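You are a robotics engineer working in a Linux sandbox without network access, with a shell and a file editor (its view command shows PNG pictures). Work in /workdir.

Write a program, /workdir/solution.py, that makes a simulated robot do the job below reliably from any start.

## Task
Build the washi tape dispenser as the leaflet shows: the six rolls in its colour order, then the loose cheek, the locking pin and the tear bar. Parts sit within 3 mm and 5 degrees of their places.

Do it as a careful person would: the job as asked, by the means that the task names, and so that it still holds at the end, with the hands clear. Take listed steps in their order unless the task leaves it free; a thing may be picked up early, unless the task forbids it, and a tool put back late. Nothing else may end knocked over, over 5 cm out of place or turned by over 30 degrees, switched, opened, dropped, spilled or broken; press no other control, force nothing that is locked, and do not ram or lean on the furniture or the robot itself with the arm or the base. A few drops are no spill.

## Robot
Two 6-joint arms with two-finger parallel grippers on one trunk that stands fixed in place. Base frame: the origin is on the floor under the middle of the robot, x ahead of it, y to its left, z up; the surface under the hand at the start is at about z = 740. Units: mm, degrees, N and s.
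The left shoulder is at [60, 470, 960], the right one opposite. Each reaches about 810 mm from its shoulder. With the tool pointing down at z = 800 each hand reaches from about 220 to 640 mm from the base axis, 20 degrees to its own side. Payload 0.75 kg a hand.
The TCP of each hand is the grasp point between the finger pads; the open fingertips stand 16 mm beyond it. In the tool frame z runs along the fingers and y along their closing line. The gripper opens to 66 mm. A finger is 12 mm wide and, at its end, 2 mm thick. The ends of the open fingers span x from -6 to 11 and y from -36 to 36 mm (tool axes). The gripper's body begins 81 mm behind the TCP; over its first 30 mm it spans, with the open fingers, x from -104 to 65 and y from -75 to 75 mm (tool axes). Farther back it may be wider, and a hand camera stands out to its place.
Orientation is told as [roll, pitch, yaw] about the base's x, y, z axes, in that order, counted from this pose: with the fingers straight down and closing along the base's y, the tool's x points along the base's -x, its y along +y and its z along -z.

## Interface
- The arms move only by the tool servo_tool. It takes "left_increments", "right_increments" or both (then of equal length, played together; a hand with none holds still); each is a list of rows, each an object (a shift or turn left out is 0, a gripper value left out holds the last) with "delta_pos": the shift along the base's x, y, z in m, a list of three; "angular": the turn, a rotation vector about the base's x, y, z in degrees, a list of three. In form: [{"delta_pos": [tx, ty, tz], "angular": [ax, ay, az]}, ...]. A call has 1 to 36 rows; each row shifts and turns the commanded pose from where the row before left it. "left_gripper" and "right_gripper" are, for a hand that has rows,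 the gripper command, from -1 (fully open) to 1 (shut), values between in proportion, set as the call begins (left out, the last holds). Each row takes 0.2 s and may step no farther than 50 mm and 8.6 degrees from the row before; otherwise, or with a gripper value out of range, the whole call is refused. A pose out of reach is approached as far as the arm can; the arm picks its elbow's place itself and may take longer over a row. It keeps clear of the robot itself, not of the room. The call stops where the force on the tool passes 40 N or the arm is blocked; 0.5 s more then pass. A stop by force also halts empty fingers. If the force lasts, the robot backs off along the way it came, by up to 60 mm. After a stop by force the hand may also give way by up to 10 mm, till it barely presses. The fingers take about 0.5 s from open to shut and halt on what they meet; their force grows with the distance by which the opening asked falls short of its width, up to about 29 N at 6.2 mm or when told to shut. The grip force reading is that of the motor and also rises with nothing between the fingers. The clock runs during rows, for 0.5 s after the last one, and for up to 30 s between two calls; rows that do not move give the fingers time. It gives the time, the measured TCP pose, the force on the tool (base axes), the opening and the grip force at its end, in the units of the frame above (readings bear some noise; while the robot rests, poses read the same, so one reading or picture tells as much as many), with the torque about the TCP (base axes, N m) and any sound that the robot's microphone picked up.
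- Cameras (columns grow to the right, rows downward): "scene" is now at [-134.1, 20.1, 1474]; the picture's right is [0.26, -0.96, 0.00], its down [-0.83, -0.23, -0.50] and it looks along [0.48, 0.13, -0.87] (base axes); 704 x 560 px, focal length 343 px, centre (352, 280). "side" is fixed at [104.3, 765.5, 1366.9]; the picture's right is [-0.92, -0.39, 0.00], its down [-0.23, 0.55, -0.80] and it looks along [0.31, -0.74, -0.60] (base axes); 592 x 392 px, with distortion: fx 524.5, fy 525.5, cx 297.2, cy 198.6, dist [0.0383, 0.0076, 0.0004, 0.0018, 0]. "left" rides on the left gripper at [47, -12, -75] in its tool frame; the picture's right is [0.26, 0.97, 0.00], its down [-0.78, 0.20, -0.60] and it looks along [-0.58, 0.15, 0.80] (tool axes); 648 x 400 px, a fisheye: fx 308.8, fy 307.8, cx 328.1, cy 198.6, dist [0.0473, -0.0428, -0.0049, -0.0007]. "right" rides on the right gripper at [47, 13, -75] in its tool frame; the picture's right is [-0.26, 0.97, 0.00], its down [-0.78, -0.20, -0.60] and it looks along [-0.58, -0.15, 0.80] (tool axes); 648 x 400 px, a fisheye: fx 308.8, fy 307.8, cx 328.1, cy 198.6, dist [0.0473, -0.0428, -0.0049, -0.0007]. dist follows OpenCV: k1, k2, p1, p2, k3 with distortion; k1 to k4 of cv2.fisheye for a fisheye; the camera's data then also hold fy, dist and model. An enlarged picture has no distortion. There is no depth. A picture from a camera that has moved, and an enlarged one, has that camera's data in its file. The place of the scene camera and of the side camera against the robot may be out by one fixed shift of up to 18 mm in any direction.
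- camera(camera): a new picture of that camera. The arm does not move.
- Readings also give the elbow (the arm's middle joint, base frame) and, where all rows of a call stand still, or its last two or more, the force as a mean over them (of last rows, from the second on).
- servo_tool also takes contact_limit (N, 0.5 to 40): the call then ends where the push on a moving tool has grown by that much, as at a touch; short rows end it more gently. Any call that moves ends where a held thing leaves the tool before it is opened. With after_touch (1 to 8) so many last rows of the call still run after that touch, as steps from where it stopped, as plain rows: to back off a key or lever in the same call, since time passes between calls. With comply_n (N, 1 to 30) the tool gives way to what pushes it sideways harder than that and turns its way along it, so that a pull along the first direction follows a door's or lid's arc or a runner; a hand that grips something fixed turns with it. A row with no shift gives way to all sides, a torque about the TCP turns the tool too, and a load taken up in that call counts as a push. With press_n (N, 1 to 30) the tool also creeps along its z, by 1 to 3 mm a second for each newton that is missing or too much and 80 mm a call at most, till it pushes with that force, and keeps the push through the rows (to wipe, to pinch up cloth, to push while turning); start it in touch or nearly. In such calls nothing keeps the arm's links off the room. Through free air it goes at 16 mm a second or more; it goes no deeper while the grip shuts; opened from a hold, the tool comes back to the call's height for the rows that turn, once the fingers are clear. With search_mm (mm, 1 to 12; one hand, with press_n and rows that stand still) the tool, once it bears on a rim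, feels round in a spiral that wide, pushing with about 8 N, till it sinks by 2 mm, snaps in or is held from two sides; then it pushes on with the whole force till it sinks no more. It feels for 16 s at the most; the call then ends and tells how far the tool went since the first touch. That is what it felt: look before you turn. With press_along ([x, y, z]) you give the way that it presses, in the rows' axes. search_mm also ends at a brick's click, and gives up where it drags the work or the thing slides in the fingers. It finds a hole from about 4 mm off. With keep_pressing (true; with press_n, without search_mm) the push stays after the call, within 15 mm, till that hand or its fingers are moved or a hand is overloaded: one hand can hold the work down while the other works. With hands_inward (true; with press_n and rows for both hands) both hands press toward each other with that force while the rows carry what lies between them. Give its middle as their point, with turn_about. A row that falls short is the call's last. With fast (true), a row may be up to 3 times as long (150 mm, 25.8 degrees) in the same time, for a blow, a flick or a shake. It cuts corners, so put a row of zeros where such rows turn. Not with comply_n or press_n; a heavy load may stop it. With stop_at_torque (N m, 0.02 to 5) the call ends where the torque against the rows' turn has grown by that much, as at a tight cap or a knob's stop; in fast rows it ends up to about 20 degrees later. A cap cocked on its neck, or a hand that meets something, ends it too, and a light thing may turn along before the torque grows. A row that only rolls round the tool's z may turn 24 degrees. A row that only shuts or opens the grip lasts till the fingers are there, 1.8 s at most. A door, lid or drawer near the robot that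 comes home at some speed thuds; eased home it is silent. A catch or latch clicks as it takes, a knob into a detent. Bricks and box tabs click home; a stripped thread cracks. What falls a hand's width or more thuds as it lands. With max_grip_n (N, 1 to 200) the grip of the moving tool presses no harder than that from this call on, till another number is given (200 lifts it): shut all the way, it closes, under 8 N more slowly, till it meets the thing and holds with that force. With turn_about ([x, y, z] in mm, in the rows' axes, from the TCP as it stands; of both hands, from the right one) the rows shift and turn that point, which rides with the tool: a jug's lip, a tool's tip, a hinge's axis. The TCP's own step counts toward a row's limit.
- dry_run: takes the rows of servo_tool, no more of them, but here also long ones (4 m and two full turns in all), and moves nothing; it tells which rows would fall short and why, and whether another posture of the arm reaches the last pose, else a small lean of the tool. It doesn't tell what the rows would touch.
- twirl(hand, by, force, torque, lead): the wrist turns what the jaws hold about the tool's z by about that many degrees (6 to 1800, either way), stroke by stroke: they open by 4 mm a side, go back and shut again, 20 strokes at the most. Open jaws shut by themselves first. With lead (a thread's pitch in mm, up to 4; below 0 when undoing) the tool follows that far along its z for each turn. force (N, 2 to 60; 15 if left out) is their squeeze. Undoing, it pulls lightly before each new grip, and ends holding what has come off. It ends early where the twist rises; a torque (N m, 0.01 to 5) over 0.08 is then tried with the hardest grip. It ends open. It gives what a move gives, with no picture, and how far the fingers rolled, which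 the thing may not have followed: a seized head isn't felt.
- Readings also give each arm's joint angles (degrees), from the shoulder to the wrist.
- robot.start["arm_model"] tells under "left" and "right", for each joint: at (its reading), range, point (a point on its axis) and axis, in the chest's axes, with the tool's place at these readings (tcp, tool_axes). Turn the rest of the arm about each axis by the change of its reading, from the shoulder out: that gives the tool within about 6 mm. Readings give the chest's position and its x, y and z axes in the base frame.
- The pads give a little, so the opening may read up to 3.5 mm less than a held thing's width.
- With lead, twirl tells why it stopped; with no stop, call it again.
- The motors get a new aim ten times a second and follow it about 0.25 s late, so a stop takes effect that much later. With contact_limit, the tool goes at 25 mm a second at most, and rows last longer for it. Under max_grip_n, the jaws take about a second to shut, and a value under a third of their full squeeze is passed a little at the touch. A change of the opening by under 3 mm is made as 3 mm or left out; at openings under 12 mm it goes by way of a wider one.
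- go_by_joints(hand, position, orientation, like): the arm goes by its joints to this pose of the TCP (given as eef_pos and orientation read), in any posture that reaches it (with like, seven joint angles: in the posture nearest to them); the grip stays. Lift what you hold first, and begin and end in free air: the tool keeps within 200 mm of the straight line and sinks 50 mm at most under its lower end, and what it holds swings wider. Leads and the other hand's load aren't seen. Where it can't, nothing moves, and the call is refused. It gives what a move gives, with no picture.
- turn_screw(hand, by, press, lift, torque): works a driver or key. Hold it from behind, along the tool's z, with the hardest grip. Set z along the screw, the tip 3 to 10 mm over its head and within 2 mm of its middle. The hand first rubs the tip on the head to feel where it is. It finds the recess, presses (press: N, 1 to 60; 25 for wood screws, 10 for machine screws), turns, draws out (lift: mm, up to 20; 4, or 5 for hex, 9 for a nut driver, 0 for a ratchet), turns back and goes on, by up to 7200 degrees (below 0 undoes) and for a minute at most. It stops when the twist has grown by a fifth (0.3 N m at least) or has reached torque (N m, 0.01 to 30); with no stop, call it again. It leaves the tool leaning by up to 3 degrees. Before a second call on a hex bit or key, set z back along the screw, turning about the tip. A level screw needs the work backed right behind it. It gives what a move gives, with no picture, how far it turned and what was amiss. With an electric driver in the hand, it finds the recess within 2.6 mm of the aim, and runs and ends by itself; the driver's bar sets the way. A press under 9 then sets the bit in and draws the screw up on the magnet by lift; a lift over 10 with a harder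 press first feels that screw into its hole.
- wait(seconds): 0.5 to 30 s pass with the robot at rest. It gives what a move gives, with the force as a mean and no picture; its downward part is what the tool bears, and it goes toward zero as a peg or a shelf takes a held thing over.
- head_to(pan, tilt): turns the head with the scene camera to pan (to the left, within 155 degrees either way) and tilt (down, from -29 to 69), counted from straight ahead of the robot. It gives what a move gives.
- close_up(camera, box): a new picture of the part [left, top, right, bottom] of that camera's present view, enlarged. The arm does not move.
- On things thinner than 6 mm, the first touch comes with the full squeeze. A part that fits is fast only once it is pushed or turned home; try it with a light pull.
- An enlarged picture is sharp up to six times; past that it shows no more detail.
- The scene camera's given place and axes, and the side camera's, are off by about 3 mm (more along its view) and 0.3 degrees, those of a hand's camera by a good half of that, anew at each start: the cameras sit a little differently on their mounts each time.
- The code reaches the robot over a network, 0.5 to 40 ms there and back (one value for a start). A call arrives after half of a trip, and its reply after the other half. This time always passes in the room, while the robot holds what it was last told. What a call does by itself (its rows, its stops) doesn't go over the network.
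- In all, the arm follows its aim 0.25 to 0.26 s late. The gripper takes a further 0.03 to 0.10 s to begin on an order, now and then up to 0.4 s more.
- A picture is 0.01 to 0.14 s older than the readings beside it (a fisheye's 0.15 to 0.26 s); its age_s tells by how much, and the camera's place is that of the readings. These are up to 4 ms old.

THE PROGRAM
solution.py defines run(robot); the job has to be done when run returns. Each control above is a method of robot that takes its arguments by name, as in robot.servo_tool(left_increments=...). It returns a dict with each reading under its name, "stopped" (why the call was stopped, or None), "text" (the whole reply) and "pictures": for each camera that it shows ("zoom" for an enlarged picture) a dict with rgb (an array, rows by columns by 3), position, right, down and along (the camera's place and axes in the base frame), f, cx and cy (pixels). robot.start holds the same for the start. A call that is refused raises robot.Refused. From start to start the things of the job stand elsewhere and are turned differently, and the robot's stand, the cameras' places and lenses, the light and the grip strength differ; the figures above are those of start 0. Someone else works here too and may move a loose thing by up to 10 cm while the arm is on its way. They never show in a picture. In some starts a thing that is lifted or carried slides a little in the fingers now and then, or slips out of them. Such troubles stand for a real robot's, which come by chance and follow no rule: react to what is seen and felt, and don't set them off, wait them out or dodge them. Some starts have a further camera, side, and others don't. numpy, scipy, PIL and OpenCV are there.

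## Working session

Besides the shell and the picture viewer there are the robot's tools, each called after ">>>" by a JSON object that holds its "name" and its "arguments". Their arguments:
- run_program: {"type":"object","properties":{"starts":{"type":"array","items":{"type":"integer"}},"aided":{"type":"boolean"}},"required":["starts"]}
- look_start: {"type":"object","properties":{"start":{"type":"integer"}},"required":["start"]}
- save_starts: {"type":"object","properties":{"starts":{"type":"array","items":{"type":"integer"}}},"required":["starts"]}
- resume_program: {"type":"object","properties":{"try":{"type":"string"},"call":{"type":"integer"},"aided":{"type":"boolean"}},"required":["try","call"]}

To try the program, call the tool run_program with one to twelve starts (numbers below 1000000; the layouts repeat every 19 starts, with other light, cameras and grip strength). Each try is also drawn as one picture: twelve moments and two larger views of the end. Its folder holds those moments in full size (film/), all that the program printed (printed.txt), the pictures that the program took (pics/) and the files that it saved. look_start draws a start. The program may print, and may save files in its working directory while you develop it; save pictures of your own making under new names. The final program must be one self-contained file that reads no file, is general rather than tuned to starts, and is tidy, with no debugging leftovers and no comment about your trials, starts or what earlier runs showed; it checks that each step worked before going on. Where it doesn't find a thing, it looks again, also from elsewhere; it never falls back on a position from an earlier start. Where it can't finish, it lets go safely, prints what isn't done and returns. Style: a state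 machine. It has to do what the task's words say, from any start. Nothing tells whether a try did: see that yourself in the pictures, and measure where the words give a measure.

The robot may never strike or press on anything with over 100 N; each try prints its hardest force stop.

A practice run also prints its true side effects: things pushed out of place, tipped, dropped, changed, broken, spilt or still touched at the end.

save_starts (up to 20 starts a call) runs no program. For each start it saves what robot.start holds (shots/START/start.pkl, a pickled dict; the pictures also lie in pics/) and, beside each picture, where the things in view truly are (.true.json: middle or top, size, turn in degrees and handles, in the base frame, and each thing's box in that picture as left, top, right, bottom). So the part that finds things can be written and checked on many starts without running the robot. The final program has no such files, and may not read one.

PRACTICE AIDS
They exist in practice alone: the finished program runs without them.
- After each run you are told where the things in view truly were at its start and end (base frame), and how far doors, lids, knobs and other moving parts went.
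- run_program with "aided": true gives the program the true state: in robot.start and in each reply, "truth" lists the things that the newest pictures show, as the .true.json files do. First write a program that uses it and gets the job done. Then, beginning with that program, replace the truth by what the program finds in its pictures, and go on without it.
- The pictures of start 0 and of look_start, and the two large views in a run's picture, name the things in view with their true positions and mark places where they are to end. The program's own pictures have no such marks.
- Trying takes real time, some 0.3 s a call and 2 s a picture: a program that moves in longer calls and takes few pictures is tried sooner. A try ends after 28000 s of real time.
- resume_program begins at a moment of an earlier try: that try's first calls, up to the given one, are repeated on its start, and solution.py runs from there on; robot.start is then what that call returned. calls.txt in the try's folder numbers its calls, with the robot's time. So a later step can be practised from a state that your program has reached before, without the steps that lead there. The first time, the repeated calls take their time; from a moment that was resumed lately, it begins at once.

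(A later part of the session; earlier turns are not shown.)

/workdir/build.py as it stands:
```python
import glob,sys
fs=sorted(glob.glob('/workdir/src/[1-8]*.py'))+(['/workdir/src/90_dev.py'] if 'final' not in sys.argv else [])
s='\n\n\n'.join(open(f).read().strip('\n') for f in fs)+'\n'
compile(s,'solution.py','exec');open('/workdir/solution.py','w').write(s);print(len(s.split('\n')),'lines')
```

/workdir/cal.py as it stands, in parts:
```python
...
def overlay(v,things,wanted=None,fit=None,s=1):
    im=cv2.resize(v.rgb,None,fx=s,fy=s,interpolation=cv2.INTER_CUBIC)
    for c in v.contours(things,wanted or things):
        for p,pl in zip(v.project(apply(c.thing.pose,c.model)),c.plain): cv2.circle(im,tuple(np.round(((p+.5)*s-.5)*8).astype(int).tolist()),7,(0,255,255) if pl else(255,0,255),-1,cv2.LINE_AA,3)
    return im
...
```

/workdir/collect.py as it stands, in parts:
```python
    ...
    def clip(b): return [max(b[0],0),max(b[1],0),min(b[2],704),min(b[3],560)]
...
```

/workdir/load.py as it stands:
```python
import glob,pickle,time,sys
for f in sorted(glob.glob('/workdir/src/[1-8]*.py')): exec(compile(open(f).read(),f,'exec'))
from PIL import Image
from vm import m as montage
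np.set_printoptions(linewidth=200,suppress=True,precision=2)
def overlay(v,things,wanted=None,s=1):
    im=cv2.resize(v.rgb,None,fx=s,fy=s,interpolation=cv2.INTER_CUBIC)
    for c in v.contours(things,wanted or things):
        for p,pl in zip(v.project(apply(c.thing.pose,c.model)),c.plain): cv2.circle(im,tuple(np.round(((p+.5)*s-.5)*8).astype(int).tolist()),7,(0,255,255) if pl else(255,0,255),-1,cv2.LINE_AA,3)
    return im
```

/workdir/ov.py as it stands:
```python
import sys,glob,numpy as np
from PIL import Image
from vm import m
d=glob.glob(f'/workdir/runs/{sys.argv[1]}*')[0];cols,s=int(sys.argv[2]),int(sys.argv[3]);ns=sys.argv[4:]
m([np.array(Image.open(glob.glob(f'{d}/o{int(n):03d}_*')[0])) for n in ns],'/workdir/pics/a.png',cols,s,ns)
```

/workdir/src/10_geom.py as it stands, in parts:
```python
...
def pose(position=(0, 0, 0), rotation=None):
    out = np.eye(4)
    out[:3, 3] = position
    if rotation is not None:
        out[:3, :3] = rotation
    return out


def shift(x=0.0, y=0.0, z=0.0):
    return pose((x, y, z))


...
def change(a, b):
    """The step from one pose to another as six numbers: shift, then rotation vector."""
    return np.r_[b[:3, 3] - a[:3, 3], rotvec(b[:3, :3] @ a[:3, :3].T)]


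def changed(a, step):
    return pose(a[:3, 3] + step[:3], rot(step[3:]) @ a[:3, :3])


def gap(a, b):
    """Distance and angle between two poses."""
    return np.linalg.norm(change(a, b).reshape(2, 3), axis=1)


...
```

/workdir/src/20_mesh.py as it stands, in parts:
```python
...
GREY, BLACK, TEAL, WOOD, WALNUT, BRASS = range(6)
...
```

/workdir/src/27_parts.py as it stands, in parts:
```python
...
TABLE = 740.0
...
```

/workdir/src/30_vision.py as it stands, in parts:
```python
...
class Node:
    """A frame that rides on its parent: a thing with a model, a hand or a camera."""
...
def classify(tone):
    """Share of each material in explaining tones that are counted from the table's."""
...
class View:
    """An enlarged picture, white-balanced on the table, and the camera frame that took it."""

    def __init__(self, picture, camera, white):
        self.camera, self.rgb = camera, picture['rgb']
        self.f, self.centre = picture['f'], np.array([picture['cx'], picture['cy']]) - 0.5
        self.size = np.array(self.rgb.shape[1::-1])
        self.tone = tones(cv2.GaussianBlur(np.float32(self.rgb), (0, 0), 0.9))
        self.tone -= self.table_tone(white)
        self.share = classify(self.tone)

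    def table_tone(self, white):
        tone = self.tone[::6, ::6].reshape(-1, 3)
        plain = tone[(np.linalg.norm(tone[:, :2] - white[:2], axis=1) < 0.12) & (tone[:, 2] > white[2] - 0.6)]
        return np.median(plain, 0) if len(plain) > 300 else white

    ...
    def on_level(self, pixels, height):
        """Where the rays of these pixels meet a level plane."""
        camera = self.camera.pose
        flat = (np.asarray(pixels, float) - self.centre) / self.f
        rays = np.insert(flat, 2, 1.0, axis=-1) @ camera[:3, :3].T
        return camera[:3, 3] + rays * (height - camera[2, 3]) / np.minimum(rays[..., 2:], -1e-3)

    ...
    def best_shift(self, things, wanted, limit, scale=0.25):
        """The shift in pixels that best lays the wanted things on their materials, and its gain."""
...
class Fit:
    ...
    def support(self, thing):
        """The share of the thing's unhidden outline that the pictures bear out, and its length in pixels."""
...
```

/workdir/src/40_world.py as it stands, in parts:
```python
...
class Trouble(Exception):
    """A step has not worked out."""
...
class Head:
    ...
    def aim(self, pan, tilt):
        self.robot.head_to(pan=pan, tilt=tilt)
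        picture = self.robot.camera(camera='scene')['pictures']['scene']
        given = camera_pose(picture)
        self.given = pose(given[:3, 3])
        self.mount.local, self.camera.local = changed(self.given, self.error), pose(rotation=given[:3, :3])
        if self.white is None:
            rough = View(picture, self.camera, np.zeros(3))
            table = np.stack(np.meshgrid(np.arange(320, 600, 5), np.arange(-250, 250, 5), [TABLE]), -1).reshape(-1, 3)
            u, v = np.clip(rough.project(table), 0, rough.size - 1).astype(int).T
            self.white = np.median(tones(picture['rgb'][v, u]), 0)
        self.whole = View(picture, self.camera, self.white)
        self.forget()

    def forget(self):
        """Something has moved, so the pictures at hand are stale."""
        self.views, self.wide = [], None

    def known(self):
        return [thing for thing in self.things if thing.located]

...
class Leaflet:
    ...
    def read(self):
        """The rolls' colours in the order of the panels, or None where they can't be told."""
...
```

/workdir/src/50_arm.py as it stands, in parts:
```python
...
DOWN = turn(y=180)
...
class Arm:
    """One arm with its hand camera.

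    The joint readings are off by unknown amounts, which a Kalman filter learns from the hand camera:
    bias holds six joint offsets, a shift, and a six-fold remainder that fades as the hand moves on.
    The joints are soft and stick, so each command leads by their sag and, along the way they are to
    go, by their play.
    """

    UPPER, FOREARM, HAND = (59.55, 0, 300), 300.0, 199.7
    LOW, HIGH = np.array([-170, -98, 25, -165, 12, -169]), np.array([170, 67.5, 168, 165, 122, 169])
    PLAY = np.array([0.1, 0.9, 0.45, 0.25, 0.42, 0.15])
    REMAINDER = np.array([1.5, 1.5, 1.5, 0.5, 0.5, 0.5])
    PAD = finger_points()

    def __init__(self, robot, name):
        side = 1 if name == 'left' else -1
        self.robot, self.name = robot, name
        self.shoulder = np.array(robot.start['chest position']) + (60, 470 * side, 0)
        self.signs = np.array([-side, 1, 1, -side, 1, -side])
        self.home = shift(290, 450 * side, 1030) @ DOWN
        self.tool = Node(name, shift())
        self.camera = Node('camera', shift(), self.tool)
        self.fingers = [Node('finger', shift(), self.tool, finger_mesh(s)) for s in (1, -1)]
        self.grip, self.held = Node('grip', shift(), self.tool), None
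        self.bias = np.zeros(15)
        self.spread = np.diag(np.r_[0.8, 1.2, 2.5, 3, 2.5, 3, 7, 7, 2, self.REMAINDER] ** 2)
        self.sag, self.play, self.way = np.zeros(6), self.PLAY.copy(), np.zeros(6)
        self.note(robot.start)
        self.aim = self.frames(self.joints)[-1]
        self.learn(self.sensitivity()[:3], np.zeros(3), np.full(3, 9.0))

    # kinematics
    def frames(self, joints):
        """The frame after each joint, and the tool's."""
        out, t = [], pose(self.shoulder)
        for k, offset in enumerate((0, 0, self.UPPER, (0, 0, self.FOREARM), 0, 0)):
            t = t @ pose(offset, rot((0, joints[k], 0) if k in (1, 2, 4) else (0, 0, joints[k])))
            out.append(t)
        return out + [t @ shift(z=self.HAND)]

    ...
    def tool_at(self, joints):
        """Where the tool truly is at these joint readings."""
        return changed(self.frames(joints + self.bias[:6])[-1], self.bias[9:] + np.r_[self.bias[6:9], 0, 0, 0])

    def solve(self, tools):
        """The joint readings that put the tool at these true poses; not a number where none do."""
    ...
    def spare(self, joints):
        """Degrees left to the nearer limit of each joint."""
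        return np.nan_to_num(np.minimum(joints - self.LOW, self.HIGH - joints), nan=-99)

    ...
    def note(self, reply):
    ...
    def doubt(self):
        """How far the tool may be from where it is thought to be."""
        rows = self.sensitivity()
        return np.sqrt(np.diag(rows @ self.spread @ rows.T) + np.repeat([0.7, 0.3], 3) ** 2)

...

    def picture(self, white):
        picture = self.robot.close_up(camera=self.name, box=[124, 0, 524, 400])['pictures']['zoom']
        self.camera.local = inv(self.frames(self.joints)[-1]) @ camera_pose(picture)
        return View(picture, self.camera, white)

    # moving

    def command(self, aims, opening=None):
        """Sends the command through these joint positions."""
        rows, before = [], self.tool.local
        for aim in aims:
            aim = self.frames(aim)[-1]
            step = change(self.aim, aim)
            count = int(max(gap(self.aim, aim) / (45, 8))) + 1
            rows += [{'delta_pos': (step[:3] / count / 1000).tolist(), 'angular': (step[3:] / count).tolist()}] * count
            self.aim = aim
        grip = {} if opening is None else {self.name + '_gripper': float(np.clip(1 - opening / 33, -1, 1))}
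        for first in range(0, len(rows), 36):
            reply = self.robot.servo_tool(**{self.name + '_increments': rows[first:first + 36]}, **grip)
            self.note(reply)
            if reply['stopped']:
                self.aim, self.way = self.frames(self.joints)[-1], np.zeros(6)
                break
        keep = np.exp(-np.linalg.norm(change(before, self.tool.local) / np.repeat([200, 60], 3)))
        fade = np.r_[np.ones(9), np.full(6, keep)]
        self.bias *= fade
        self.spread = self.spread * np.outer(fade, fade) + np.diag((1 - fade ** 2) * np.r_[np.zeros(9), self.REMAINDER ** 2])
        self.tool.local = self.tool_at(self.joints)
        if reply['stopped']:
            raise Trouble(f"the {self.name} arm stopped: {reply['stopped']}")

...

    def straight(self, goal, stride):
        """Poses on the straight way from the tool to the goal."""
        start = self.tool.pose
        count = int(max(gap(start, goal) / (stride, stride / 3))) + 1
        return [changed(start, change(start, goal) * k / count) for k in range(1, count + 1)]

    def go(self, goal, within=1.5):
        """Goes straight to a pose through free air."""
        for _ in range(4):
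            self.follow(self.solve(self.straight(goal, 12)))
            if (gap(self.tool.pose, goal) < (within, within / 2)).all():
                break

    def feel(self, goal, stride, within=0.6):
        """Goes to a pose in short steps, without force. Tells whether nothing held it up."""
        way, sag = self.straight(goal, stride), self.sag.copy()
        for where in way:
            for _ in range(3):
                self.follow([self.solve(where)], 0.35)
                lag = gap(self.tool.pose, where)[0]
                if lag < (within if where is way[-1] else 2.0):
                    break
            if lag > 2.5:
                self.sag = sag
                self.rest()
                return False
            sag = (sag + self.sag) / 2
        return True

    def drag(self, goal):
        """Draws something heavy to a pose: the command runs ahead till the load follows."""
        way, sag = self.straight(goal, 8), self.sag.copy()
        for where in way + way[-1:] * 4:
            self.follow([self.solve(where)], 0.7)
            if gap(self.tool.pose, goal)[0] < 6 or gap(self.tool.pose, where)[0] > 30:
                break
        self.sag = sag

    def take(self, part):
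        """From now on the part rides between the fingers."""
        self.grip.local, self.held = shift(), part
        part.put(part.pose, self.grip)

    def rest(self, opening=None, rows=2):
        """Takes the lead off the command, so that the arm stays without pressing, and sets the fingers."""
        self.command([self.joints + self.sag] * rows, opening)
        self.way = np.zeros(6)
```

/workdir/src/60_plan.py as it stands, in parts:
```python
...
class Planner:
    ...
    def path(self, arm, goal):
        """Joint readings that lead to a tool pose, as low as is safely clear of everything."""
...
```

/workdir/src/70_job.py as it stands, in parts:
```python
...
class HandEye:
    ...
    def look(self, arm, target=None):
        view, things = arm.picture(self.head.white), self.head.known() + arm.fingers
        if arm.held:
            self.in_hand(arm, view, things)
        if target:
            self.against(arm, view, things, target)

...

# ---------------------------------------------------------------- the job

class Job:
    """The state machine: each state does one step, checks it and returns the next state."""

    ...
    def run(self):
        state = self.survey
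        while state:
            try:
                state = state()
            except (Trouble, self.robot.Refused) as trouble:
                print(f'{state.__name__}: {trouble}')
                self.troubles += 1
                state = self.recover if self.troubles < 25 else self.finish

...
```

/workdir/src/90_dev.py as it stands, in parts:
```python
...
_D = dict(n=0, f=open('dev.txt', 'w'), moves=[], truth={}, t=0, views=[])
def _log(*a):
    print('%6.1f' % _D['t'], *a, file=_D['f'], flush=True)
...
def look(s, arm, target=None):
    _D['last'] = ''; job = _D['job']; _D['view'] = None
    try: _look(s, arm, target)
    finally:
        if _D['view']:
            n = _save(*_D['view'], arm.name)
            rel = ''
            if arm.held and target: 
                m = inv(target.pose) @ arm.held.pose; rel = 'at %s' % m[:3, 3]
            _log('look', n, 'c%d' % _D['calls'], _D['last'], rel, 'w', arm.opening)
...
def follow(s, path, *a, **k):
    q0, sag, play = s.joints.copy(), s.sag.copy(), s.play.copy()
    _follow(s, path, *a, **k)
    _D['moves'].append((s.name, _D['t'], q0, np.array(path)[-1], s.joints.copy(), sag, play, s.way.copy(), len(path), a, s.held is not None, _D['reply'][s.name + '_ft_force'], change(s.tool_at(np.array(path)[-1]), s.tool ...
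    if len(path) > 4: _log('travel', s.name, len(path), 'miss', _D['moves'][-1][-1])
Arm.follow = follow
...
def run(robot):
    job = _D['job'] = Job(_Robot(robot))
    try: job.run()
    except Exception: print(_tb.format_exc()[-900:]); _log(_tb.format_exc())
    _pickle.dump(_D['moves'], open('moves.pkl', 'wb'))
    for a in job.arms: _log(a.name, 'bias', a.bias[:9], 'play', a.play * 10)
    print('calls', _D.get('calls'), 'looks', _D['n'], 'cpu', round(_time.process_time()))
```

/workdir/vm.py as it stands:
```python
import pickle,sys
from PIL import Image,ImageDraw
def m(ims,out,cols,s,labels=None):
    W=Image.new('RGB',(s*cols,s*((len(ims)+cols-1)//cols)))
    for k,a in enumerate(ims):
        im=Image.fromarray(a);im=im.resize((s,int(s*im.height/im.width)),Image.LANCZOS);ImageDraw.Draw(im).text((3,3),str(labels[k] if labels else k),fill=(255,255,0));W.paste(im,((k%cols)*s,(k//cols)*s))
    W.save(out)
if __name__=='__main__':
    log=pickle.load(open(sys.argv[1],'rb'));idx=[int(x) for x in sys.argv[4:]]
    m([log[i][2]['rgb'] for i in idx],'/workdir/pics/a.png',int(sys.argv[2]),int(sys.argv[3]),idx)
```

```bash
cd /workdir && python3 - <<'EOF'
s=open('src/50_arm.py').read()
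s=s.replace('''    The joints are soft and stick, so each command leads by their sag and, along the way they are to
    go, by their play.
''','''    The joints are soft and stick, so each command leads by their droop, by their play along the way
    they are to go, and by a share of the misses so far.
''')
s=s.replace('''    PLAY = np.array([0.1, 0.9, 0.45, 0.25, 0.42, 0.15])
''','''    PLAY, STILL = np.array([0.13, 0.84, 0.48, 0.16, 0.25, 0.15]), np.array([0.025, 0.025, 0.03, 0.06, 0.06, 0.1])
''')
s=s.replace('''        self.sag, self.play, self.way = np.zeros(6), self.PLAY.copy(), np.zeros(6)
        self.note(robot.start)
        self.aim = self.frames(self.joints)[-1]
''','''        self.note(robot.start)
        self.aim = pose(self.frames(self.joints)[-1][:3, 3], DOWN[:3, :3])
        self.lead = np.r_[self.droop(self.aim)[:3], 0, 0, 0]
''')
a=s.index('    def command(');b=s.index('    def straight(')
s=s[:a]+'''    def droop(self, tool):
        """How the tool hangs below its command and tips out of it."""
        out = (tool[:3, 3] - self.shoulder) * (1, 1, 0)
        return np.r_[0, 0, -0.04 * np.linalg.norm(out), 0.0036 * np.cross((0, 0, 1), out) - 0.74 * tool[:3, 1]]

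    def command(self, aims, opening=None):
        """Sends the command through these joint positions."""
        rows, before = [], self.tool.local
        for aim in aims:
            aim = self.frames(aim)[-1]
            aim = changed(aim, self.lead - self.droop(aim))
            step = change(self.aim, aim)
            count = int(max(gap(self.aim, aim) / (45, 8))) + 1
            rows += [{'delta_pos': (step[:3] / count / 1000).tolist(), 'angular': (step[3:] / count).tolist()}] * count
            self.aim = aim
        grip = {} if opening is None else {self.name + '_gripper': float(np.clip(1 - opening / 33, -1, 1))}
        for first in range(0, len(rows), 36):
            reply = self.robot.servo_tool(**{self.name + '_increments': rows[first:first + 36]}, **grip)
            self.note(reply)
            if reply['stopped']:
                self.aim = self.frames(self.joints)[-1]
                self.aim = changed(self.aim, self.lead - self.droop(self.aim))
                break
        keep = np.exp(-np.linalg.norm(change(before, self.tool.local) / np.repeat([200, 60], 3)))
        fade = np.r_[np.ones(9), np.full(6, keep)]
        self.bias *= fade
        self.spread = self.spread * np.outer(fade, fade) + np.diag((1 - fade ** 2) * np.r_[np.zeros(9), self.REMAINDER ** 2])
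        self.tool.local = self.tool_at(self.joints)
        if reply['stopped']:
            raise Trouble(f"the {self.name} arm stopped: {reply['stopped']}")

    def follow(self, path, gain=0.8, most=8.0, opening=None):
        """Runs through these joint readings, then leads by a share of the miss more, up to most mm."""
        if self.spare(np.array(path)).min() < -2:
            raise Trouble(f'the {self.name} arm cannot reach there')
        aims, at, way = [], self.joints, np.zeros(6)
        for joints in path:
            moves = np.abs(joints - at) > self.STILL
            at, way = np.where(moves, joints, at), np.where(moves, np.sign(joints - at), way)
            play = self.PLAY + (0, 0.47 * np.sin(np.radians(joints[1])), 0, 0, 0, 0)
            aims += [joints + way * play] if aims else [self.joints + way * play, joints + way * play]
        self.command(aims + aims[-1:], opening)
        miss = change(self.frames(self.joints)[-1], self.frames(path[-1])[-1])
        self.lead = self.lead + miss * min(gain, most / (np.linalg.norm(miss[:3]) + 1e-6))

'''+s[b:]
a=s.index('    def go(');b=s.index('    def take(')
s=s[:a]+'''    def go(self, goal, within=1.5):
        """Goes straight to a pose through free air."""
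        for _ in range(4):
            self.follow(self.solve(self.straight(goal, 12)), 0.6)
            if (gap(self.tool.pose, goal) < (within, within / 2)).all():
                break

    def feel(self, goal, stride, within=0.7):
        """Goes to a pose in short steps, without force. Tells whether nothing held it up."""
        way, lead = self.straight(goal, stride), self.lead
        for where in way:
            for _ in range(4):
                self.follow([self.solve(where)], 0.4, 1.0)
                lag = gap(self.tool.pose, where)[0]
                if lag < (within if where is way[-1] else 2.0):
                    break
            if lag > 2.2:
                self.lead = lead
                self.rest()
                return False
            lead = (lead + self.lead) / 2
        return True

    def drag(self, goal):
        """Draws something heavy to a pose: the command runs ahead till the load follows."""
        way, lead = self.straight(goal, 8), self.lead
        for where in way + way[-1:] * 4:
            self.follow([self.solve(where)], 0.5, 4.0)
            if gap(self.tool.pose, goal)[0] < 6 or gap(self.tool.pose, where)[0] > 30:
                break
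        self.lead = lead

'''+s[b:]
s=s.replace('''        self.command([self.joints + self.sag] * rows, opening)
        self.way = np.zeros(6)
''','''        self.command([self.joints] * rows, opening)
''')
open('src/50_arm.py','w').write(s)

s=open('src/90_dev.py').read()
s=s.replace('''    q0, sag, play = s.joints.copy(), s.sag.copy(), s.play.copy()
''','''    q0, lead = s.joints.copy(), s.lead.copy()
''')
s=s.replace("sag, play, s.way.copy(), len(path)","lead, np.array(path)[-2] if len(path) > 1 else q0, None, len(path)")
s=s.replace("_log('travel', s.name, len(path), 'miss', _D['moves'][-1][-1])","_log('travel', s.name, len(path), 'miss', _D['moves'][-1][-1], 'lead', s.lead)")
s=s.replace(", 'play', a.play * 10","")
s=s.replace('''    _D['last'] = ''; job = _D['job']; _D['view'] = None
''','''    _D['last'] = ''; job = _D['job']; _D['view'] = None
    _D['views'].append(dict(n=_D['n'] + 1, call=_D['calls'] + 1, arm=arm.name, target=job.head.things.index(target) if target else None, white=job.head.white,
        things=[(t.local, t.parent and t.parent.name) for t in job.head.things], bias=arm.bias.copy(), spread=arm.spread.copy(), joints=arm.joints, opening=arm.opening, grip=arm.grip.local))
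''')
s=s.replace("    _pickle.dump(_D['moves'], open('moves.pkl', 'wb'))\n","    _pickle.dump(_D['moves'], open('moves.pkl', 'wb')); _pickle.dump(_D['views'], open('looks.pkl', 'wb'))\n")
open('src/90_dev.py','w').write(s)
s=open('src/70_job.py').read()
s=s.replace("self.troubles < 25","self.troubles < TROUBLES").replace("# ---------------------------------------------------------------- the job\n","# ---------------------------------------------------------------- the job\n\nTROUBLES = 4\n",1)
open('src/70_job.py','w').write(s)
EOF
python3 build.py; python3 ov.py 012 2 640 22 21
```

```text
1698 lines
```

View /workdir/pics/a.png

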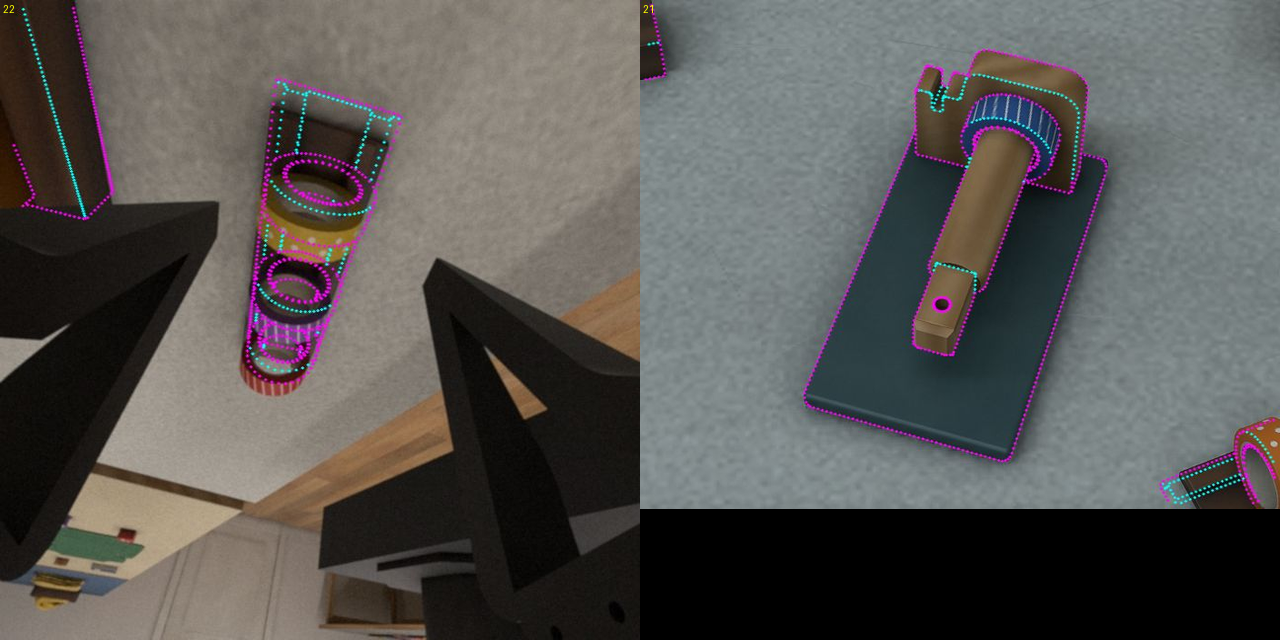

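>>> {"name": "run_program", "arguments": {"starts": [0]}}

```text
start 0: the program ran to its end; ended at 329 s after 215 calls; force stops 0; side effects: none; picture: runs/016_start0/film.png
truly, at the start (base frame, mm): dispenser stand middle [383.0, -12.0, 782.0], turned 162.0 degrees; washi roll middle [288.0, -195.0, 767.0], turned -67.0 degrees; washi roll middle [380.0, 260.0, 767.0], turned -74.0 degrees; washi roll middle [350.0, 366.0, 767.0], turned -74.0 degrees; washi roll middle [309.0, -246.0, 767.0], turned -67.0 degrees; washi roll middle [365.0, 313.0, 767.0], turned -74.0 degrees; washi roll middle [267.0, -144.0, 767.0], turned -67.0 degrees; loose cheek middle [549.0, -203.0, 776.0], turned -105.0 degrees; locking pin middle [532.0, 168.0, 790.0], turned -76.0 degrees; tear bar middle [507.0, 263.0, 776.0], turned -76.0 degrees; roll rest middle [288.0, -195.0, 745.0], turned -67.0 degrees; roll rest middle [365.0, 313.0, 745.0], turned -74.0 degrees; parts block middle [513.0, 241.0, 753.0], turned -76.0 degrees; leaflet middle [729.0, 47.0, 873.0], turned -83.0 degrees
truly, at the end (base frame, mm): dispenser stand middle [318.0, -25.0, 782.0], turned 163.0 degrees; washi roll middle [365.0, -47.0, 794.0], turned 70.0 degrees; washi roll middle [380.0, 260.0, 767.0], turned -74.0 degrees; washi roll middle [350.0, 366.0, 767.0], turned -74.0 degrees; washi roll middle [312.0, -245.0, 767.0], turned 23.0 degrees; washi roll middle [365.0, 313.0, 767.0], turned -74.0 degrees; washi roll middle [269.0, -144.0, 767.0], turned 23.0 degrees; loose cheek middle [549.0, -203.0, 776.0], turned -105.0 degrees; locking pin middle [532.0, 168.0, 790.0], turned -76.0 degrees; tear bar middle [507.0, 263.0, 776.0], turned -76.0 degrees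; roll rest middle [365.0, 313.0, 745.0], turned -74.0 degrees; parts block middle [513.0, 241.0, 753.0], turned -76.0 degrees; roll rest middle [290.0, -194.0, 745.0], turned -67.0 degrees; leaflet middle [729.0, 47.0, 873.0], turned -83.0 degrees
[yellow roll c149 n17] pick: the yellow roll is not where it was
[yellow roll c171 n20] pick: the yellow roll is not where it was
[yellow roll c192 n23] pick: the yellow roll is not where it was
[yellow roll c215 n26] pick: the yellow roll is not where it was
Not in place: yellow roll, red roll, green roll, purple roll, orange roll, cheek, pin, tear bar
calls 215 looks 26 cpu 63
```

```bash
cd /workdir && cut -c1-190 runs/016_start0/dev.txt | head -60
cat > rl.py <<'EOF'
exec(open('/workdir/load.py').read())
import json
class Fake:
    Refused=Exception
    def __init__(s,st): s.start=pickle.load(open('/workdir/shots/0/start.pkl','rb'))
    def close_up(s,**k): return {'pictures':{'zoom':s.pic}}
def rundir(r): return glob.glob(f'/workdir/runs/{r}*')[0]
def picture(d,call):
    f=glob.glob(f'{d}/pics/{call+2:03d}_zoom.png')[0];p=json.load(open(f[:-3]+'json'));p['rgb']=np.array(Image.open(f).convert('RGB'));return p
def restore(r,n):
    d=rundir(r);L=[l for l in pickle.load(open(d+'/looks.pkl','rb')) if l['n']==n][-1]
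    rb=Fake(0);job=Job(rb);rb.pic=picture(d,L['call']);arm=job.arms[L['arm']=='right'];job.head.white=L['white']
    arm.bias,arm.spread,arm.joints,arm.opening=L['bias'].copy(),L['spread'].copy(),L['joints'],L['opening'];arm.grip.local=L['grip']
    arm.tool.local=arm.tool_at(arm.joints)
    for f,sd in zip(arm.fingers,(1,-1)): f.local=shift(y=sd*arm.opening/2)
    for t,(loc,par) in zip(job.head.things,L['things']):
        t.local=loc;t.parent={None:None,'stand':job.stand,'grip':arm.grip}[par]
        if par=='grip': arm.held=t
    return job,arm,(job.head.things[L['target']] if L['target'] is not None else None)
EOF
ls runs/016_start0/pics | grep png | tail -50 | tr '\n' ' '
```

```text
   0.0 == survey  call 0
   6.9 travel left 28 miss [-1.3  0.7 -4.3 -0.5  0.4 -0.2] lead [  1.1  -0.6 -13.3   0.4  -0.4   0.1]
  14.2 travel right 32 miss [ 0.2  1.2 -3.6  0.6  0.5  0.2] lead [ -0.2  -1.  -14.3  -0.5  -0.4  -0.2]
  15.5 found 1 [-0.   0.  -7.7 -0.2  0.1 -0. ] missing []
  15.5 == choose  call 14
  15.5 inspect 2
  15.5 == draw_near blue roll call 16
  41.5 travel right 46 miss [-2.8 -5.5 -1.6 -0.1 -0.3  0.1] lead [  2.1   3.4 -13.1  -0.4  -0.1  -0.2]
  41.5 look 3 c20  | stand 0.97/1438 [ 1.7 -1.5 -0.2  2.2 -0.1 -0.5]  w 56.0
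  44.0 look 4 c22  | stand 0.97/1663 [ 0.  -0.1 -0.2  0.1 -0.2 -0. ]  w 56.0
  54.8   feel True 7 [-0.4 -0.3 -0.6 -0.1  0.1 -0.1] F [6.9, 8.7, -1.3]
  73.8   feel True 5 [ 0.2  0.3 -0.4 -0.1 -0.1 -0. ] F [0.7, -0.8, -2.3]
  85.4 travel right 43 miss [ 1.6  3.6  0.4 -0.4  0.5  0.1] lead [  1.1   1.8 -13.1  -0.2  -0.6   0. ]
  85.4 == choose blue roll call 50
  85.4 inspect 5
  85.4 == prepare blue roll call 52
  85.4 plan right 1.1 stand [-51.8   7.   55.2] lean 10 10 cpu 1.8
  85.4 == pick blue roll call 52
  95.3 travel right 32 miss [-1.3 -1.8  1.8 -0.9 -0.3 -0.2] lead [  2.1   3.2 -14.6   0.6  -0.3   0.2]
  95.3 look 6 c54  | blue roll 0.88/509 [-3.9 -0.5 -0.6  0.3  0.4 -0.4]  w 62.1
  98.0 look 7 c56  | blue roll 0.83/541 [ 0.3  0.4 -0.2  0.  -0.  -0. ]  w 62.1
 108.9   feel True 7 [ 0.2 -0.3 -0.2  0.  -0.1  0.1] F [-1.3, -2.0, 1.5]
 117.4   feel True 6 [-0.1 -0.   0.   0.  -0.1 -0. ] F [-1.0, -0.5, -3.4]
 117.4 look 8 c73  | blue roll 0.91/767 [-0.1 -0.8 -1.5  0.1  0.2 -0.3]  w 42.4
 117.4 == carry blue roll call 73
 124.3 travel right 27 miss [ 1.1 -0.6 -0.4  0.1 -0.4 -0.1] lead [  1.6   5.3 -14.8   0.4   0.2   0.2]
 124.3 look 9 c75  | blue roll 0.85/665 [ 0.  -0.5  0.5  0.1 -0.  -0. ] | stand 0.98/1226 [-3.  -0.6 -1.6 -0.8  0.7 -0.3] at [88.7  8.2 95.6] w 42.4
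 124.3 == insert blue roll call 75
 137.5   feel True 11 [-0.3  0.4 -0.1  0.1 -0.1  0. ] F [0.4, 1.4, 2.1]
 137.5 look 10 c87  | blue roll 0.88/676 [ 0.3  0.3 -0.3 -0.1  0.1  0. ] | stand 0.95/1180 [-0.1  0.  -0.2 -0.1  0.1 -0. ] at [84.3  7.  56.1] w 42.4
 149.5   feel True 10 [ 0.2  0.1  0.  -0.1 -0.2  0.1] F [2.2, 3.2, -2.5]
 149.5 look 11 c98  | blue roll 0.78/452 [ 0.1 -0.  -0.7  0.1 -0.6  0.2] | stand 0.94/1397 [-0.4 -0.1 -0.  -0.   0.2 -0. ] at [47.3  7.  56.7] w 42.4
 170.8   feel True 18 [-0.4  0.3  0.2 -0.1  0.3  0.1] F [-4.1, -5.9, 0.4]
 170.8 look 12 c117  | blue roll 0.83/370 [-0.3  0.   0.6 -0.   0.3 -0. ] | stand 0.88/1755 [ 0.1 -0.4  0.5 -0.1  0.4 -0.1] at [-41.4   7.2  55.6] w 42.2
 178.3   feel True 6 [-0.2  1.7  0.1  0.4 -0.1  0.1] F [-4.0, -3.8, 2.6]
 178.3 look 13 c124  | blue roll 0.86/136 [ 0.1 -0.3  0.1  0.  -0.2  0. ] | stand 0.87/1665 [-0.2 -0.2 -0.  -0.1  0.   0. ] at [-51.1   5.4  55.2] w 42.2
 182.5   feel True 3 [-0.6 -0.1 -0.1 -0.   0.1  0.1] F [-5.1, -5.3, 0.4]
 182.5 look 14 c128  | blue roll 0.88/140 [-0.2  0.1 -0.1 -0.1 -0.1  0.1] | stand 0.90/1689 [-0.   0.1 -0.2  0.  -0.  -0. ] at [-50.9   7.2  55. ] w 42.2
 187.7   feel True 4 [-0.6  0.9 -0.4  0.2 -0.   0. ] F [-4.4, -3.6, 1.8]
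 187.7 look 15 c133  | blue roll 0.87/141 [ 0.2 -0.   0.2 -0.   0.1  0. ] | stand 0.88/1676 [-0.   0.1  0.3 -0.   0.   0. ] at [-51.    6.2  55. ] w 42.2
 187.7 == release blue roll call 133
 197.7   feel True 7 [-1.  -1.1 -0.4 -0.2  0.2 -0.1] F [3.5, 6.9, -1.8]
 209.8 travel right 46 miss [1.8 4.4 0.4 0.9 0.6 0.3] lead [  1.8   1.5 -12.9  -0.3  -0.5  -0. ]
 209.8 == choose blue roll call 144
 209.8 inspect 16 blue roll [1.  0.2 0.7]
 209.8 == prepare yellow roll call 146
 209.8 plan left 0.8 stand [-36.3   7.   55.2] lean 10 10 cpu 2.1
 209.8 == pick yellow roll call 146
 221.7 travel left 37 miss [-1.9  1.1  2.4  0.2 -0.8 -0. ] lead [  2.6  -1.4 -15.3   0.2   0.3   0.2]
 221.7 look 17 c149  | yellow roll 0.38/237 [ 0.2 -5.7 -0.4 -1.8 -1.   0.8]  w 62.0
 221.7 TROUBLE Trouble('the yellow roll is not where it was')
 221.7 == recover yellow roll call 149
 229.3   feel True 4 [ 0.2 -0.4 -0.6 -0.2 -0.1  0.1] F [1.2, -1.2, -1.7]
 239.4 travel left 36 miss [-0.2 -0.2 -1.4 -0.3  0.7  0.1] lead [  2.4  -0.5 -12.9   0.2  -0.3  -0.2]
 239.4 found 18 [ 0.  -0.  -7.9 -0.2  0.1 -0. ] missing []
 239.4 == choose yellow roll call 166
 239.4 inspect 19 blue roll [1.2 0.3 0.8]
 239.4 == prepare yellow roll call 168
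 239.4 plan left 0.8 stand [-36.3   7.   55.2] lean 10 10 cpu 2.2
 239.4 == pick yellow roll call 168
064_zoom.png 067_zoom.png 069_zoom.png 089_zoom.png 092_zoom.png 105_zoom.png 118_zoom.png 139_zoom.png 147_zoom.png 151_zoom.png 157_zoom.png 171_zoom.png 172_zoom.png 176_zoom.png 186_zoom.png 187_zoom.png 188_zoom.png 189_zoom.png 190_zoom.png 191_zoom.png 192_zoom.png 193_zoom.png 194_zoom.png 195_zoom.png 196_zoom.png 200_zoom.png 209_zoom.png 210_zoom.png 211_zoom.png 212_zoom.png 213_zoom.png 214_zoom.png 215_zoom.png 216_zoom.png 217_zoom.png 218_zoom.png 219_zoom.png 223_zoom.png 234_zoom.png 235_zoom.png 236_zoom.png 237_zoom.png 238_zoom.png 239_zoom.png 240_zoom.png 241_zoom.png 242_zoom.png 243_zoom.png 244_zoom.png 248_zoom.png 
```

```bash
cd /workdir && python3 - <<'EOF'
s=open('rl.py').read()
s=s.replace("""    f=glob.glob(f'{d}/pics/{call+2:03d}_zoom.png')[0];""","""    k=[int(l.split()[0]) for l in open(d+'/calls.txt') if 'close_up' in l].index(call)
    f=sorted(glob.glob(f'{d}/pics/*_zoom.png'),key=lambda f:int(f.split('/')[-1].split('_')[0]))[k];""")
open('rl.py','w').write(s)
EOF
cat > r1.py <<'EOF'
exec(open('/workdir/rl.py').read())
job,arm,target=restore('016',17)
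view=arm.picture(job.head.white);things=job.head.known()+arm.fingers
print(arm.doubt())
ims=[overlay(view,things,job.head.known()[:-2])]
pal=np.array([(128,128,128),(0,0,0),(0,128,128),(200,150,80),(90,50,20),(255,220,120),(0,0,255),(255,255,0),(255,0,0),(0,255,0),(160,0,255),(255,128,0)],np.float32)
ims.append(np.uint8(np.einsum('kij,kc->ijc',view.share,pal)))
near=[target]+[t for t in job.head.known() if t is not target and t.kind.material!=GREY and np.linalg.norm(t.centre-target.centre)<150]
print([t.name for t in near]);print(view.best_shift(things,near,100),view.f)
montage(ims,'pics/a.png',2,640)
EOF
python3 r1.py
```

```text
[8.54 8.06 6.9  2.2  2.2  3.47]
['yellow roll', 'red roll', 'purple roll', 'tear bar', 'block', 'rest']
(array([-4., 12.]), 1271.081298828125) 350.9
```

View /workdir/pics/a.png

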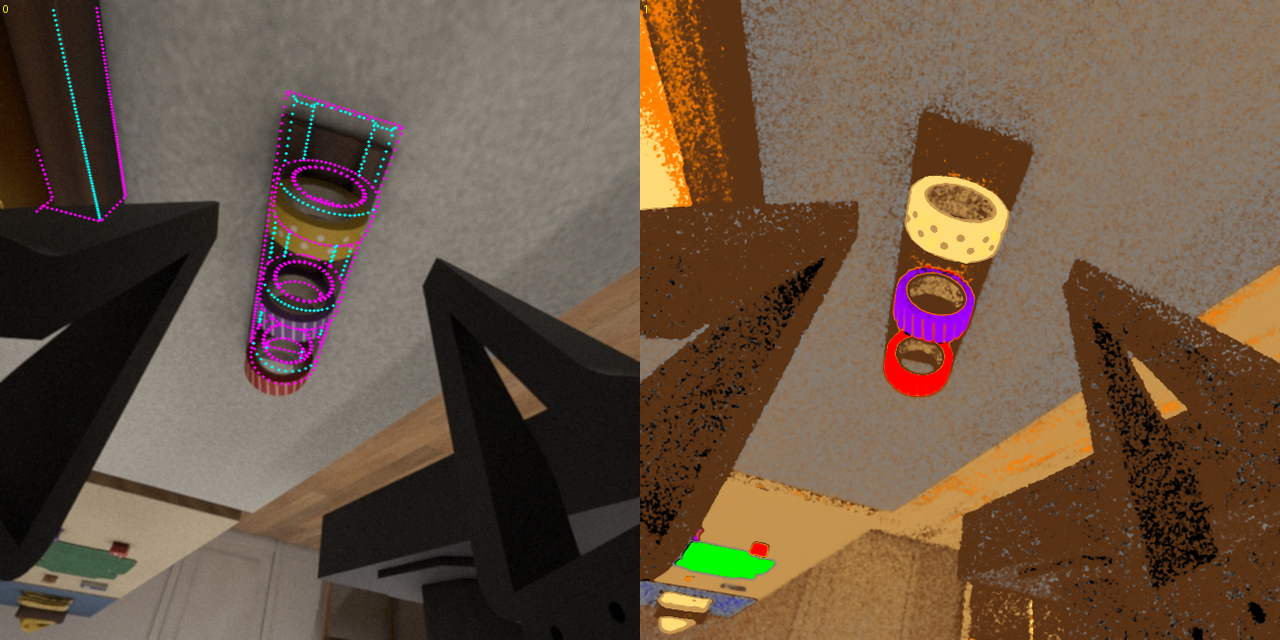

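```bash
cd /workdir && python3 - <<'EOF'
s=open('src/30_vision.py').read()
s=s.replace('''    """An enlarged picture, white-balanced on the table, and the camera frame that took it."""

    def __init__(self, picture, camera, white):
''','''    """An enlarged picture, white-balanced on the table, and the camera frame that took it.

    white is the table's tone in that camera; without it, it is taken from this picture.
    """

    def __init__(self, picture, camera, white=None):
''')
s=s.replace('''        self.tone -= self.table_tone(white)
        self.share = classify(self.tone)

''','''        self.white = self.work_area_tone() if white is None else white
        self.tone -= self.table_tone(self.white)
        self.share = classify(self.tone)

    def work_area_tone(self):
        v, u = np.mgrid[:self.size[1]:4, :self.size[0]:4].reshape(2, -1)
        x, y, _ = self.on_level(np.c_[u, v], TABLE).T
        tone = self.tone[v, u][(x > 250) & (x < 620) & (np.abs(y) < 450)]
        return np.median(tone[tone[:, 2] > np.percentile(tone[:, 2], 80) - 0.5], 0)

''')
open('src/30_vision.py','w').write(s)
s=open('src/40_world.py').read()
a=s.index('        if self.white is None:');b=s.index('        self.forget()\n')
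s=s[:a]+'''        self.whole = View(picture, self.camera, self.white)
        self.white = self.whole.white
'''+s[b:]
open('src/40_world.py','w').write(s)
s=open('src/50_arm.py').read()
s=s.replace("def picture(self, white):","def picture(self):").replace("        return View(picture, self.camera, white)\n","        view = View(picture, self.camera, self.white)\n        self.white = view.white\n        return view\n")
s=s.replace("self.grip, self.held = Node('grip', shift(), self.tool), None","self.grip, self.held, self.white = Node('grip', shift(), self.tool), None, None")
open('src/50_arm.py','w').write(s)
s=open('src/70_job.py').read()
s=s.replace("arm.picture(self.head.white)","arm.picture()")
open('src/70_job.py','w').write(s)
s=open('src/90_dev.py').read()
s=s.replace("white=job.head.white","white=arm.white")
open('src/90_dev.py','w').write(s)
s=open('rl.py').read()
s=s.replace("job.head.white=L['white']","arm.white=L['white']")
open('rl.py','w').write(s)
EOF
cat > r1.py <<'EOF'
exec(open('/workdir/rl.py').read())
pal=np.array([(128,128,128),(0,0,0),(0,128,128),(200,150,80),(90,50,20),(255,220,120),(0,0,255),(255,255,0),(255,0,0),(0,255,0),(160,0,255),(255,128,0)],np.float32)
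ims=[]
for n in sys.argv[3:]:
    job,arm,target=restore(sys.argv[1],int(n))
    if 'w' in sys.argv[2]: arm.white=None
    view=arm.picture();things=job.head.known()+arm.fingers;w=[t for t in job.head.known() if t.name not in('deck',)]
    if 'b' in sys.argv[2]: ims.append(overlay(view,things,w))
    if 'r' in sys.argv[2]: ims.append(view.rgb)
    _refit=refit
    def refit(view,things,wanted,free,node,*a,**k):
        b=node.local;f=_refit(view,things,wanted,free,node,*a,**k);print(n,wanted[0].name,np.array(f.support(wanted[0])),change(b,node.local),'doubt',f.doubt[node]);return f
    try: job.eye.look(arm,target)
    except Trouble as e: print(e)
    refit=_refit
    if 'a' in sys.argv[2]: ims.append(overlay(view,things,w))
    if 'c' in sys.argv[2]: ims.append(np.uint8(np.einsum('kij,kc->ijc',view.share,pal)))
if ims: montage(ims,'pics/a.png',min(len(ims),3 if len(ims)!=4 else 2),640 if len(ims)<3 else 500)
EOF
python3 r1.py 016 wac 17 && python3 build.py
```

```text
17 yellow roll [  0.87 550.84] [ 0.12 -5.7  -0.37 -1.76 -1.03  0.8 ] doubt [1.58 0.95 0.54 0.32 0.67 0.53]
1706 lines
```

>>> {"name": "run_program", "arguments": {"starts": [0]}}

```text
start 0: the program ran to its end; ended at 979 s after 684 calls; force stops 0; side effects: none; picture: runs/017_start0/film.png
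truly, at the start (base frame, mm): dispenser stand middle [383.0, -12.0, 782.0], turned 162.0 degrees; washi roll middle [288.0, -195.0, 767.0], turned -67.0 degrees; washi roll middle [380.0, 260.0, 767.0], turned -74.0 degrees; washi roll middle [350.0, 366.0, 767.0], turned -74.0 degrees; washi roll middle [309.0, -246.0, 767.0], turned -67.0 degrees; washi roll middle [365.0, 313.0, 767.0], turned -74.0 degrees; washi roll middle [267.0, -144.0, 767.0], turned -67.0 degrees; loose cheek middle [549.0, -203.0, 776.0], turned -105.0 degrees; locking pin middle [532.0, 168.0, 790.0], turned -76.0 degrees; tear bar middle [507.0, 263.0, 776.0], turned -76.0 degrees; roll rest middle [288.0, -195.0, 745.0], turned -67.0 degrees; roll rest middle [365.0, 313.0, 745.0], turned -74.0 degrees; parts block middle [513.0, 241.0, 753.0], turned -76.0 degrees; leaflet middle [729.0, 47.0, 873.0], turned -83.0 degrees
truly, at the end (base frame, mm): dispenser stand middle [312.0, -26.0, 782.0], turned 162.0 degrees; washi roll middle [360.0, -48.0, 794.0], turned 73.0 degrees; washi roll middle [345.0, -44.0, 794.0], turned 73.0 degrees; washi roll middle [330.0, -39.0, 794.0], turned 73.0 degrees; washi roll middle [315.0, -34.0, 794.0], turned -107.0 degrees; washi roll middle [300.0, -29.0, 794.0], turned 73.0 degrees; washi roll middle [284.0, -24.0, 794.0], turned -107.0 degrees; loose cheek middle [550.0, -199.0, 776.0], turned -105.0 degrees; locking pin middle [532.0, 168.0, 790.0], turned -76.0 degrees; tear bar middle [507.0, 263.0, 776.0], turned -76.0 degrees; roll rest middle [289.0, -195.0, 745.0], turned -68.0 degrees; leaflet middle [729.0, 47.0, 873.0], turned -83.0 degrees; roll rest middle [367.0, 314.0, 745.0], turned -73.0 degrees; parts block middle [513.0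, 241.0, 753.0], turned -76.0 degrees
[yellow roll c154 n17] pick: the fingers are held up at the yellow roll
[cheek c617 n74] carry: the right arm has no free way
[cheek c650 n79] carry: the right arm has no free way
[cheek c684 n83] pick: the fingers are held up at the cheek
Not in place: cheek, pin, tear bar
calls 684 looks 83 cpu 99
```

```bash
cd /workdir && cat > lg.sh <<'EOF'
#!/bin/bash
# lg.sh RUN t0 t1 [pattern]
awk -v a=$2 -v b=$3 '$1+0>=a && $1+0<=b' runs/$1*/dev.txt | grep -E "${4:-.}" | sed -E 's/ +/ /g; s/\[ /[/g; s/ \]/]/g; s/\. / /g; s/\.\]/]/g' | cut -c1-${5:-200}
EOF
chmod +x lg.sh; ./lg.sh 017 215 260; echo; ./lg.sh 017 260 2000 'inspect|plan|False'; echo;  ./lg.sh 017 830 885
```

```text
 216.7 look 17 c143 | yellow roll 0.90/805 [-1.3 -0.3 -0.6 0.1 -0.2 -0.1] w 62.0
 229.7 feel False 9 [1.6 -2.1 1.4 -0.2 -0.1 -0.1] F [-0.6, -0.4, 0.5]
 229.7 TROUBLE Trouble('the fingers are held up at the yellow roll')
 229.7 == recover yellow roll call 154
 237.9 feel True 6 [1.4 -1 0.7 0 -0.1 0] F [0.7, -0.2, -2.3]
 248.4 travel left 38 miss [3.8 -2.6 -3.5 -0.2 1.1 0.1] lead [0.9 0.3 -12.2 0.2 -0.5 0]
 248.4 found 18 [0 -0 -8 -0.2 0.1 -0] missing []
 248.4 == choose yellow roll call 173
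 248.4 inspect 19 blue roll [1.1 0.5 1.1]
 248.4 == prepare yellow roll call 175
 248.4 plan left 0.9 stand [-36.3 7 55.2] lean 10 10 cpu 2.1
 248.4 == pick yellow roll call 175

 373.2 inspect 29 blue roll [0 0.5 0.9] yellow roll [-0.3 0.3 0.5]
 373.2 plan left 0.7 stand [-20.4 7 55.2] lean 10 10 cpu 2.1
 491.1 feel False 5 [4.7 -3.3 -11.9 -0.2 -0.3 -0.1] F [-3.0, 4.5, -0.1]
 505.2 inspect 40 blue roll [-0.3 0.5 0.9] yellow roll [-0.3 0.4 0.9] red roll [0.5 0.3 0.9]
 505.2 plan right 0.7 stand [-4.4 7 55.2] lean 10 10 cpu 2.3
 613.8 inspect 50 blue roll [-0.3 0.5 0.7] yellow roll [-0.6 0.4 0.6] red roll [-1.2 0.2 0.2] green roll [0.6 0 1.7]
 613.8 plan left 0.7 stand [11.8 7 55.2] lean 10 10 cpu 1.9
 670.4 feel False 13 [0.5 -1.8 1.9 -0.2 -0 0.1] F [-0.1, 1.8, -1.1]
 743.5 inspect 63 blue roll [-0.1 0.6 1] yellow roll [0.1 0.5 1.3] red roll [-1.5 0.3 0.6] green roll [-0.6 -0 0.4] purple roll [0.4 0.3 0.6]
 743.5 plan right 0.5 stand [28.1 7 55.2] lean 10 10 cpu 2.2
 835.0 inspect 71 blue roll [-0.3 0.5 0.7] yellow roll [-0.3 0.4 0.9] red roll [-1.3 0.3 0.4] green roll [-0.8 -0 0.4] purple roll [1 0.2 -0.2] orange roll [1.3 0 0.7]
 835.0 plan right 0.0 stand [42 7 56.3] lean 0 0 cpu 0.4
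 889.0 inspect 76 blue roll [-0.4 0.5 0.7] yellow roll [-0.3 0.5 1] red roll [-1.5 0.3 0.6] green roll [-0.9 -0 0.5] purple roll [1 0.2 -0.1] orange roll [1.4 0.1 0.9]
 889.0 plan right 0.0 stand [42 7 56.3] lean 0 0 cpu 0.4
 945.0 inspect 81 blue roll [-0.4 0.6 0.8] yellow roll [-0.2 0.5 1] red roll [-1.6 0.4 0.7] green roll [-1 0 0.5] purple roll [1.1 0.2 -0] orange roll [1.5 0.1 1.1]
 945.0 plan right 0.0 stand [42 7 56.3] lean 0 0 cpu 0.6
 978.7 feel False 10 [-1.3 -0.8 -1.6 -0.1 0.1 -0.1] F [0.7, 0.9, -0.5]

 835.0 travel right 44 miss [1 5.2 -0.5 -0 0.4 0.2] lead [1.2 -0.7 -12.6 -0.4 -0.3 -0.1]
 835.0 == choose orange roll call 595
 835.0 inspect 71 blue roll [-0.3 0.5 0.7] yellow roll [-0.3 0.4 0.9] red roll [-1.3 0.3 0.4] green roll [-0.8 -0 0.4] purple roll [1 0.2 -0.2] orange roll [1.3 0 0.7]
 835.0 == prepare cheek call 597
 835.0 plan right 0.0 stand [42 7 56.3] lean 0 0 cpu 0.4
 835.0 == pick cheek call 597
 847.5 travel right 45 miss [-2.3 -2.1 0.1 -0.7 -0.8 -0.1] lead [3 1 -12.7 0.2 0.3 -0.1]
 847.5 look 72 c600 | cheek 0.93/506 [-1.4 -1 -0.3 -0.1 0.5 -0.1] w 50.1
 853.1 look 73 c605 | cheek 0.93/692 [0.4 0.9 -0.1 0.1 0.2 0.1] w 50.1
 861.6 feel True 5 [0.3 0.3 0.2 -0.1 -0 0] F [-5.8, -2.7, 1.1]
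 866.6 feel True 3 [0.7 0.5 0.9 0.1 -0 0.1] F [-0.6, -0.5, -3.4]
 866.6 look 74 c617 | cheek 0.68/665 [2.9 -2.7 -3 2.6 0.9 1.2] w 15.5
 866.6 == carry cheek call 617
 866.6 TROUBLE Trouble('the right arm has no free way')
 866.6 == recover cheek call 617
 866.6 found 75 [0 -0 -8 -0.2 0.1 -0] missing []
 866.6 == release cheek call 618
 876.9 feel True 4 [-0.7 -0.6 -0.7 -0.2 0.2 -0.1] F [0.9, 1.2, -3.2]
```

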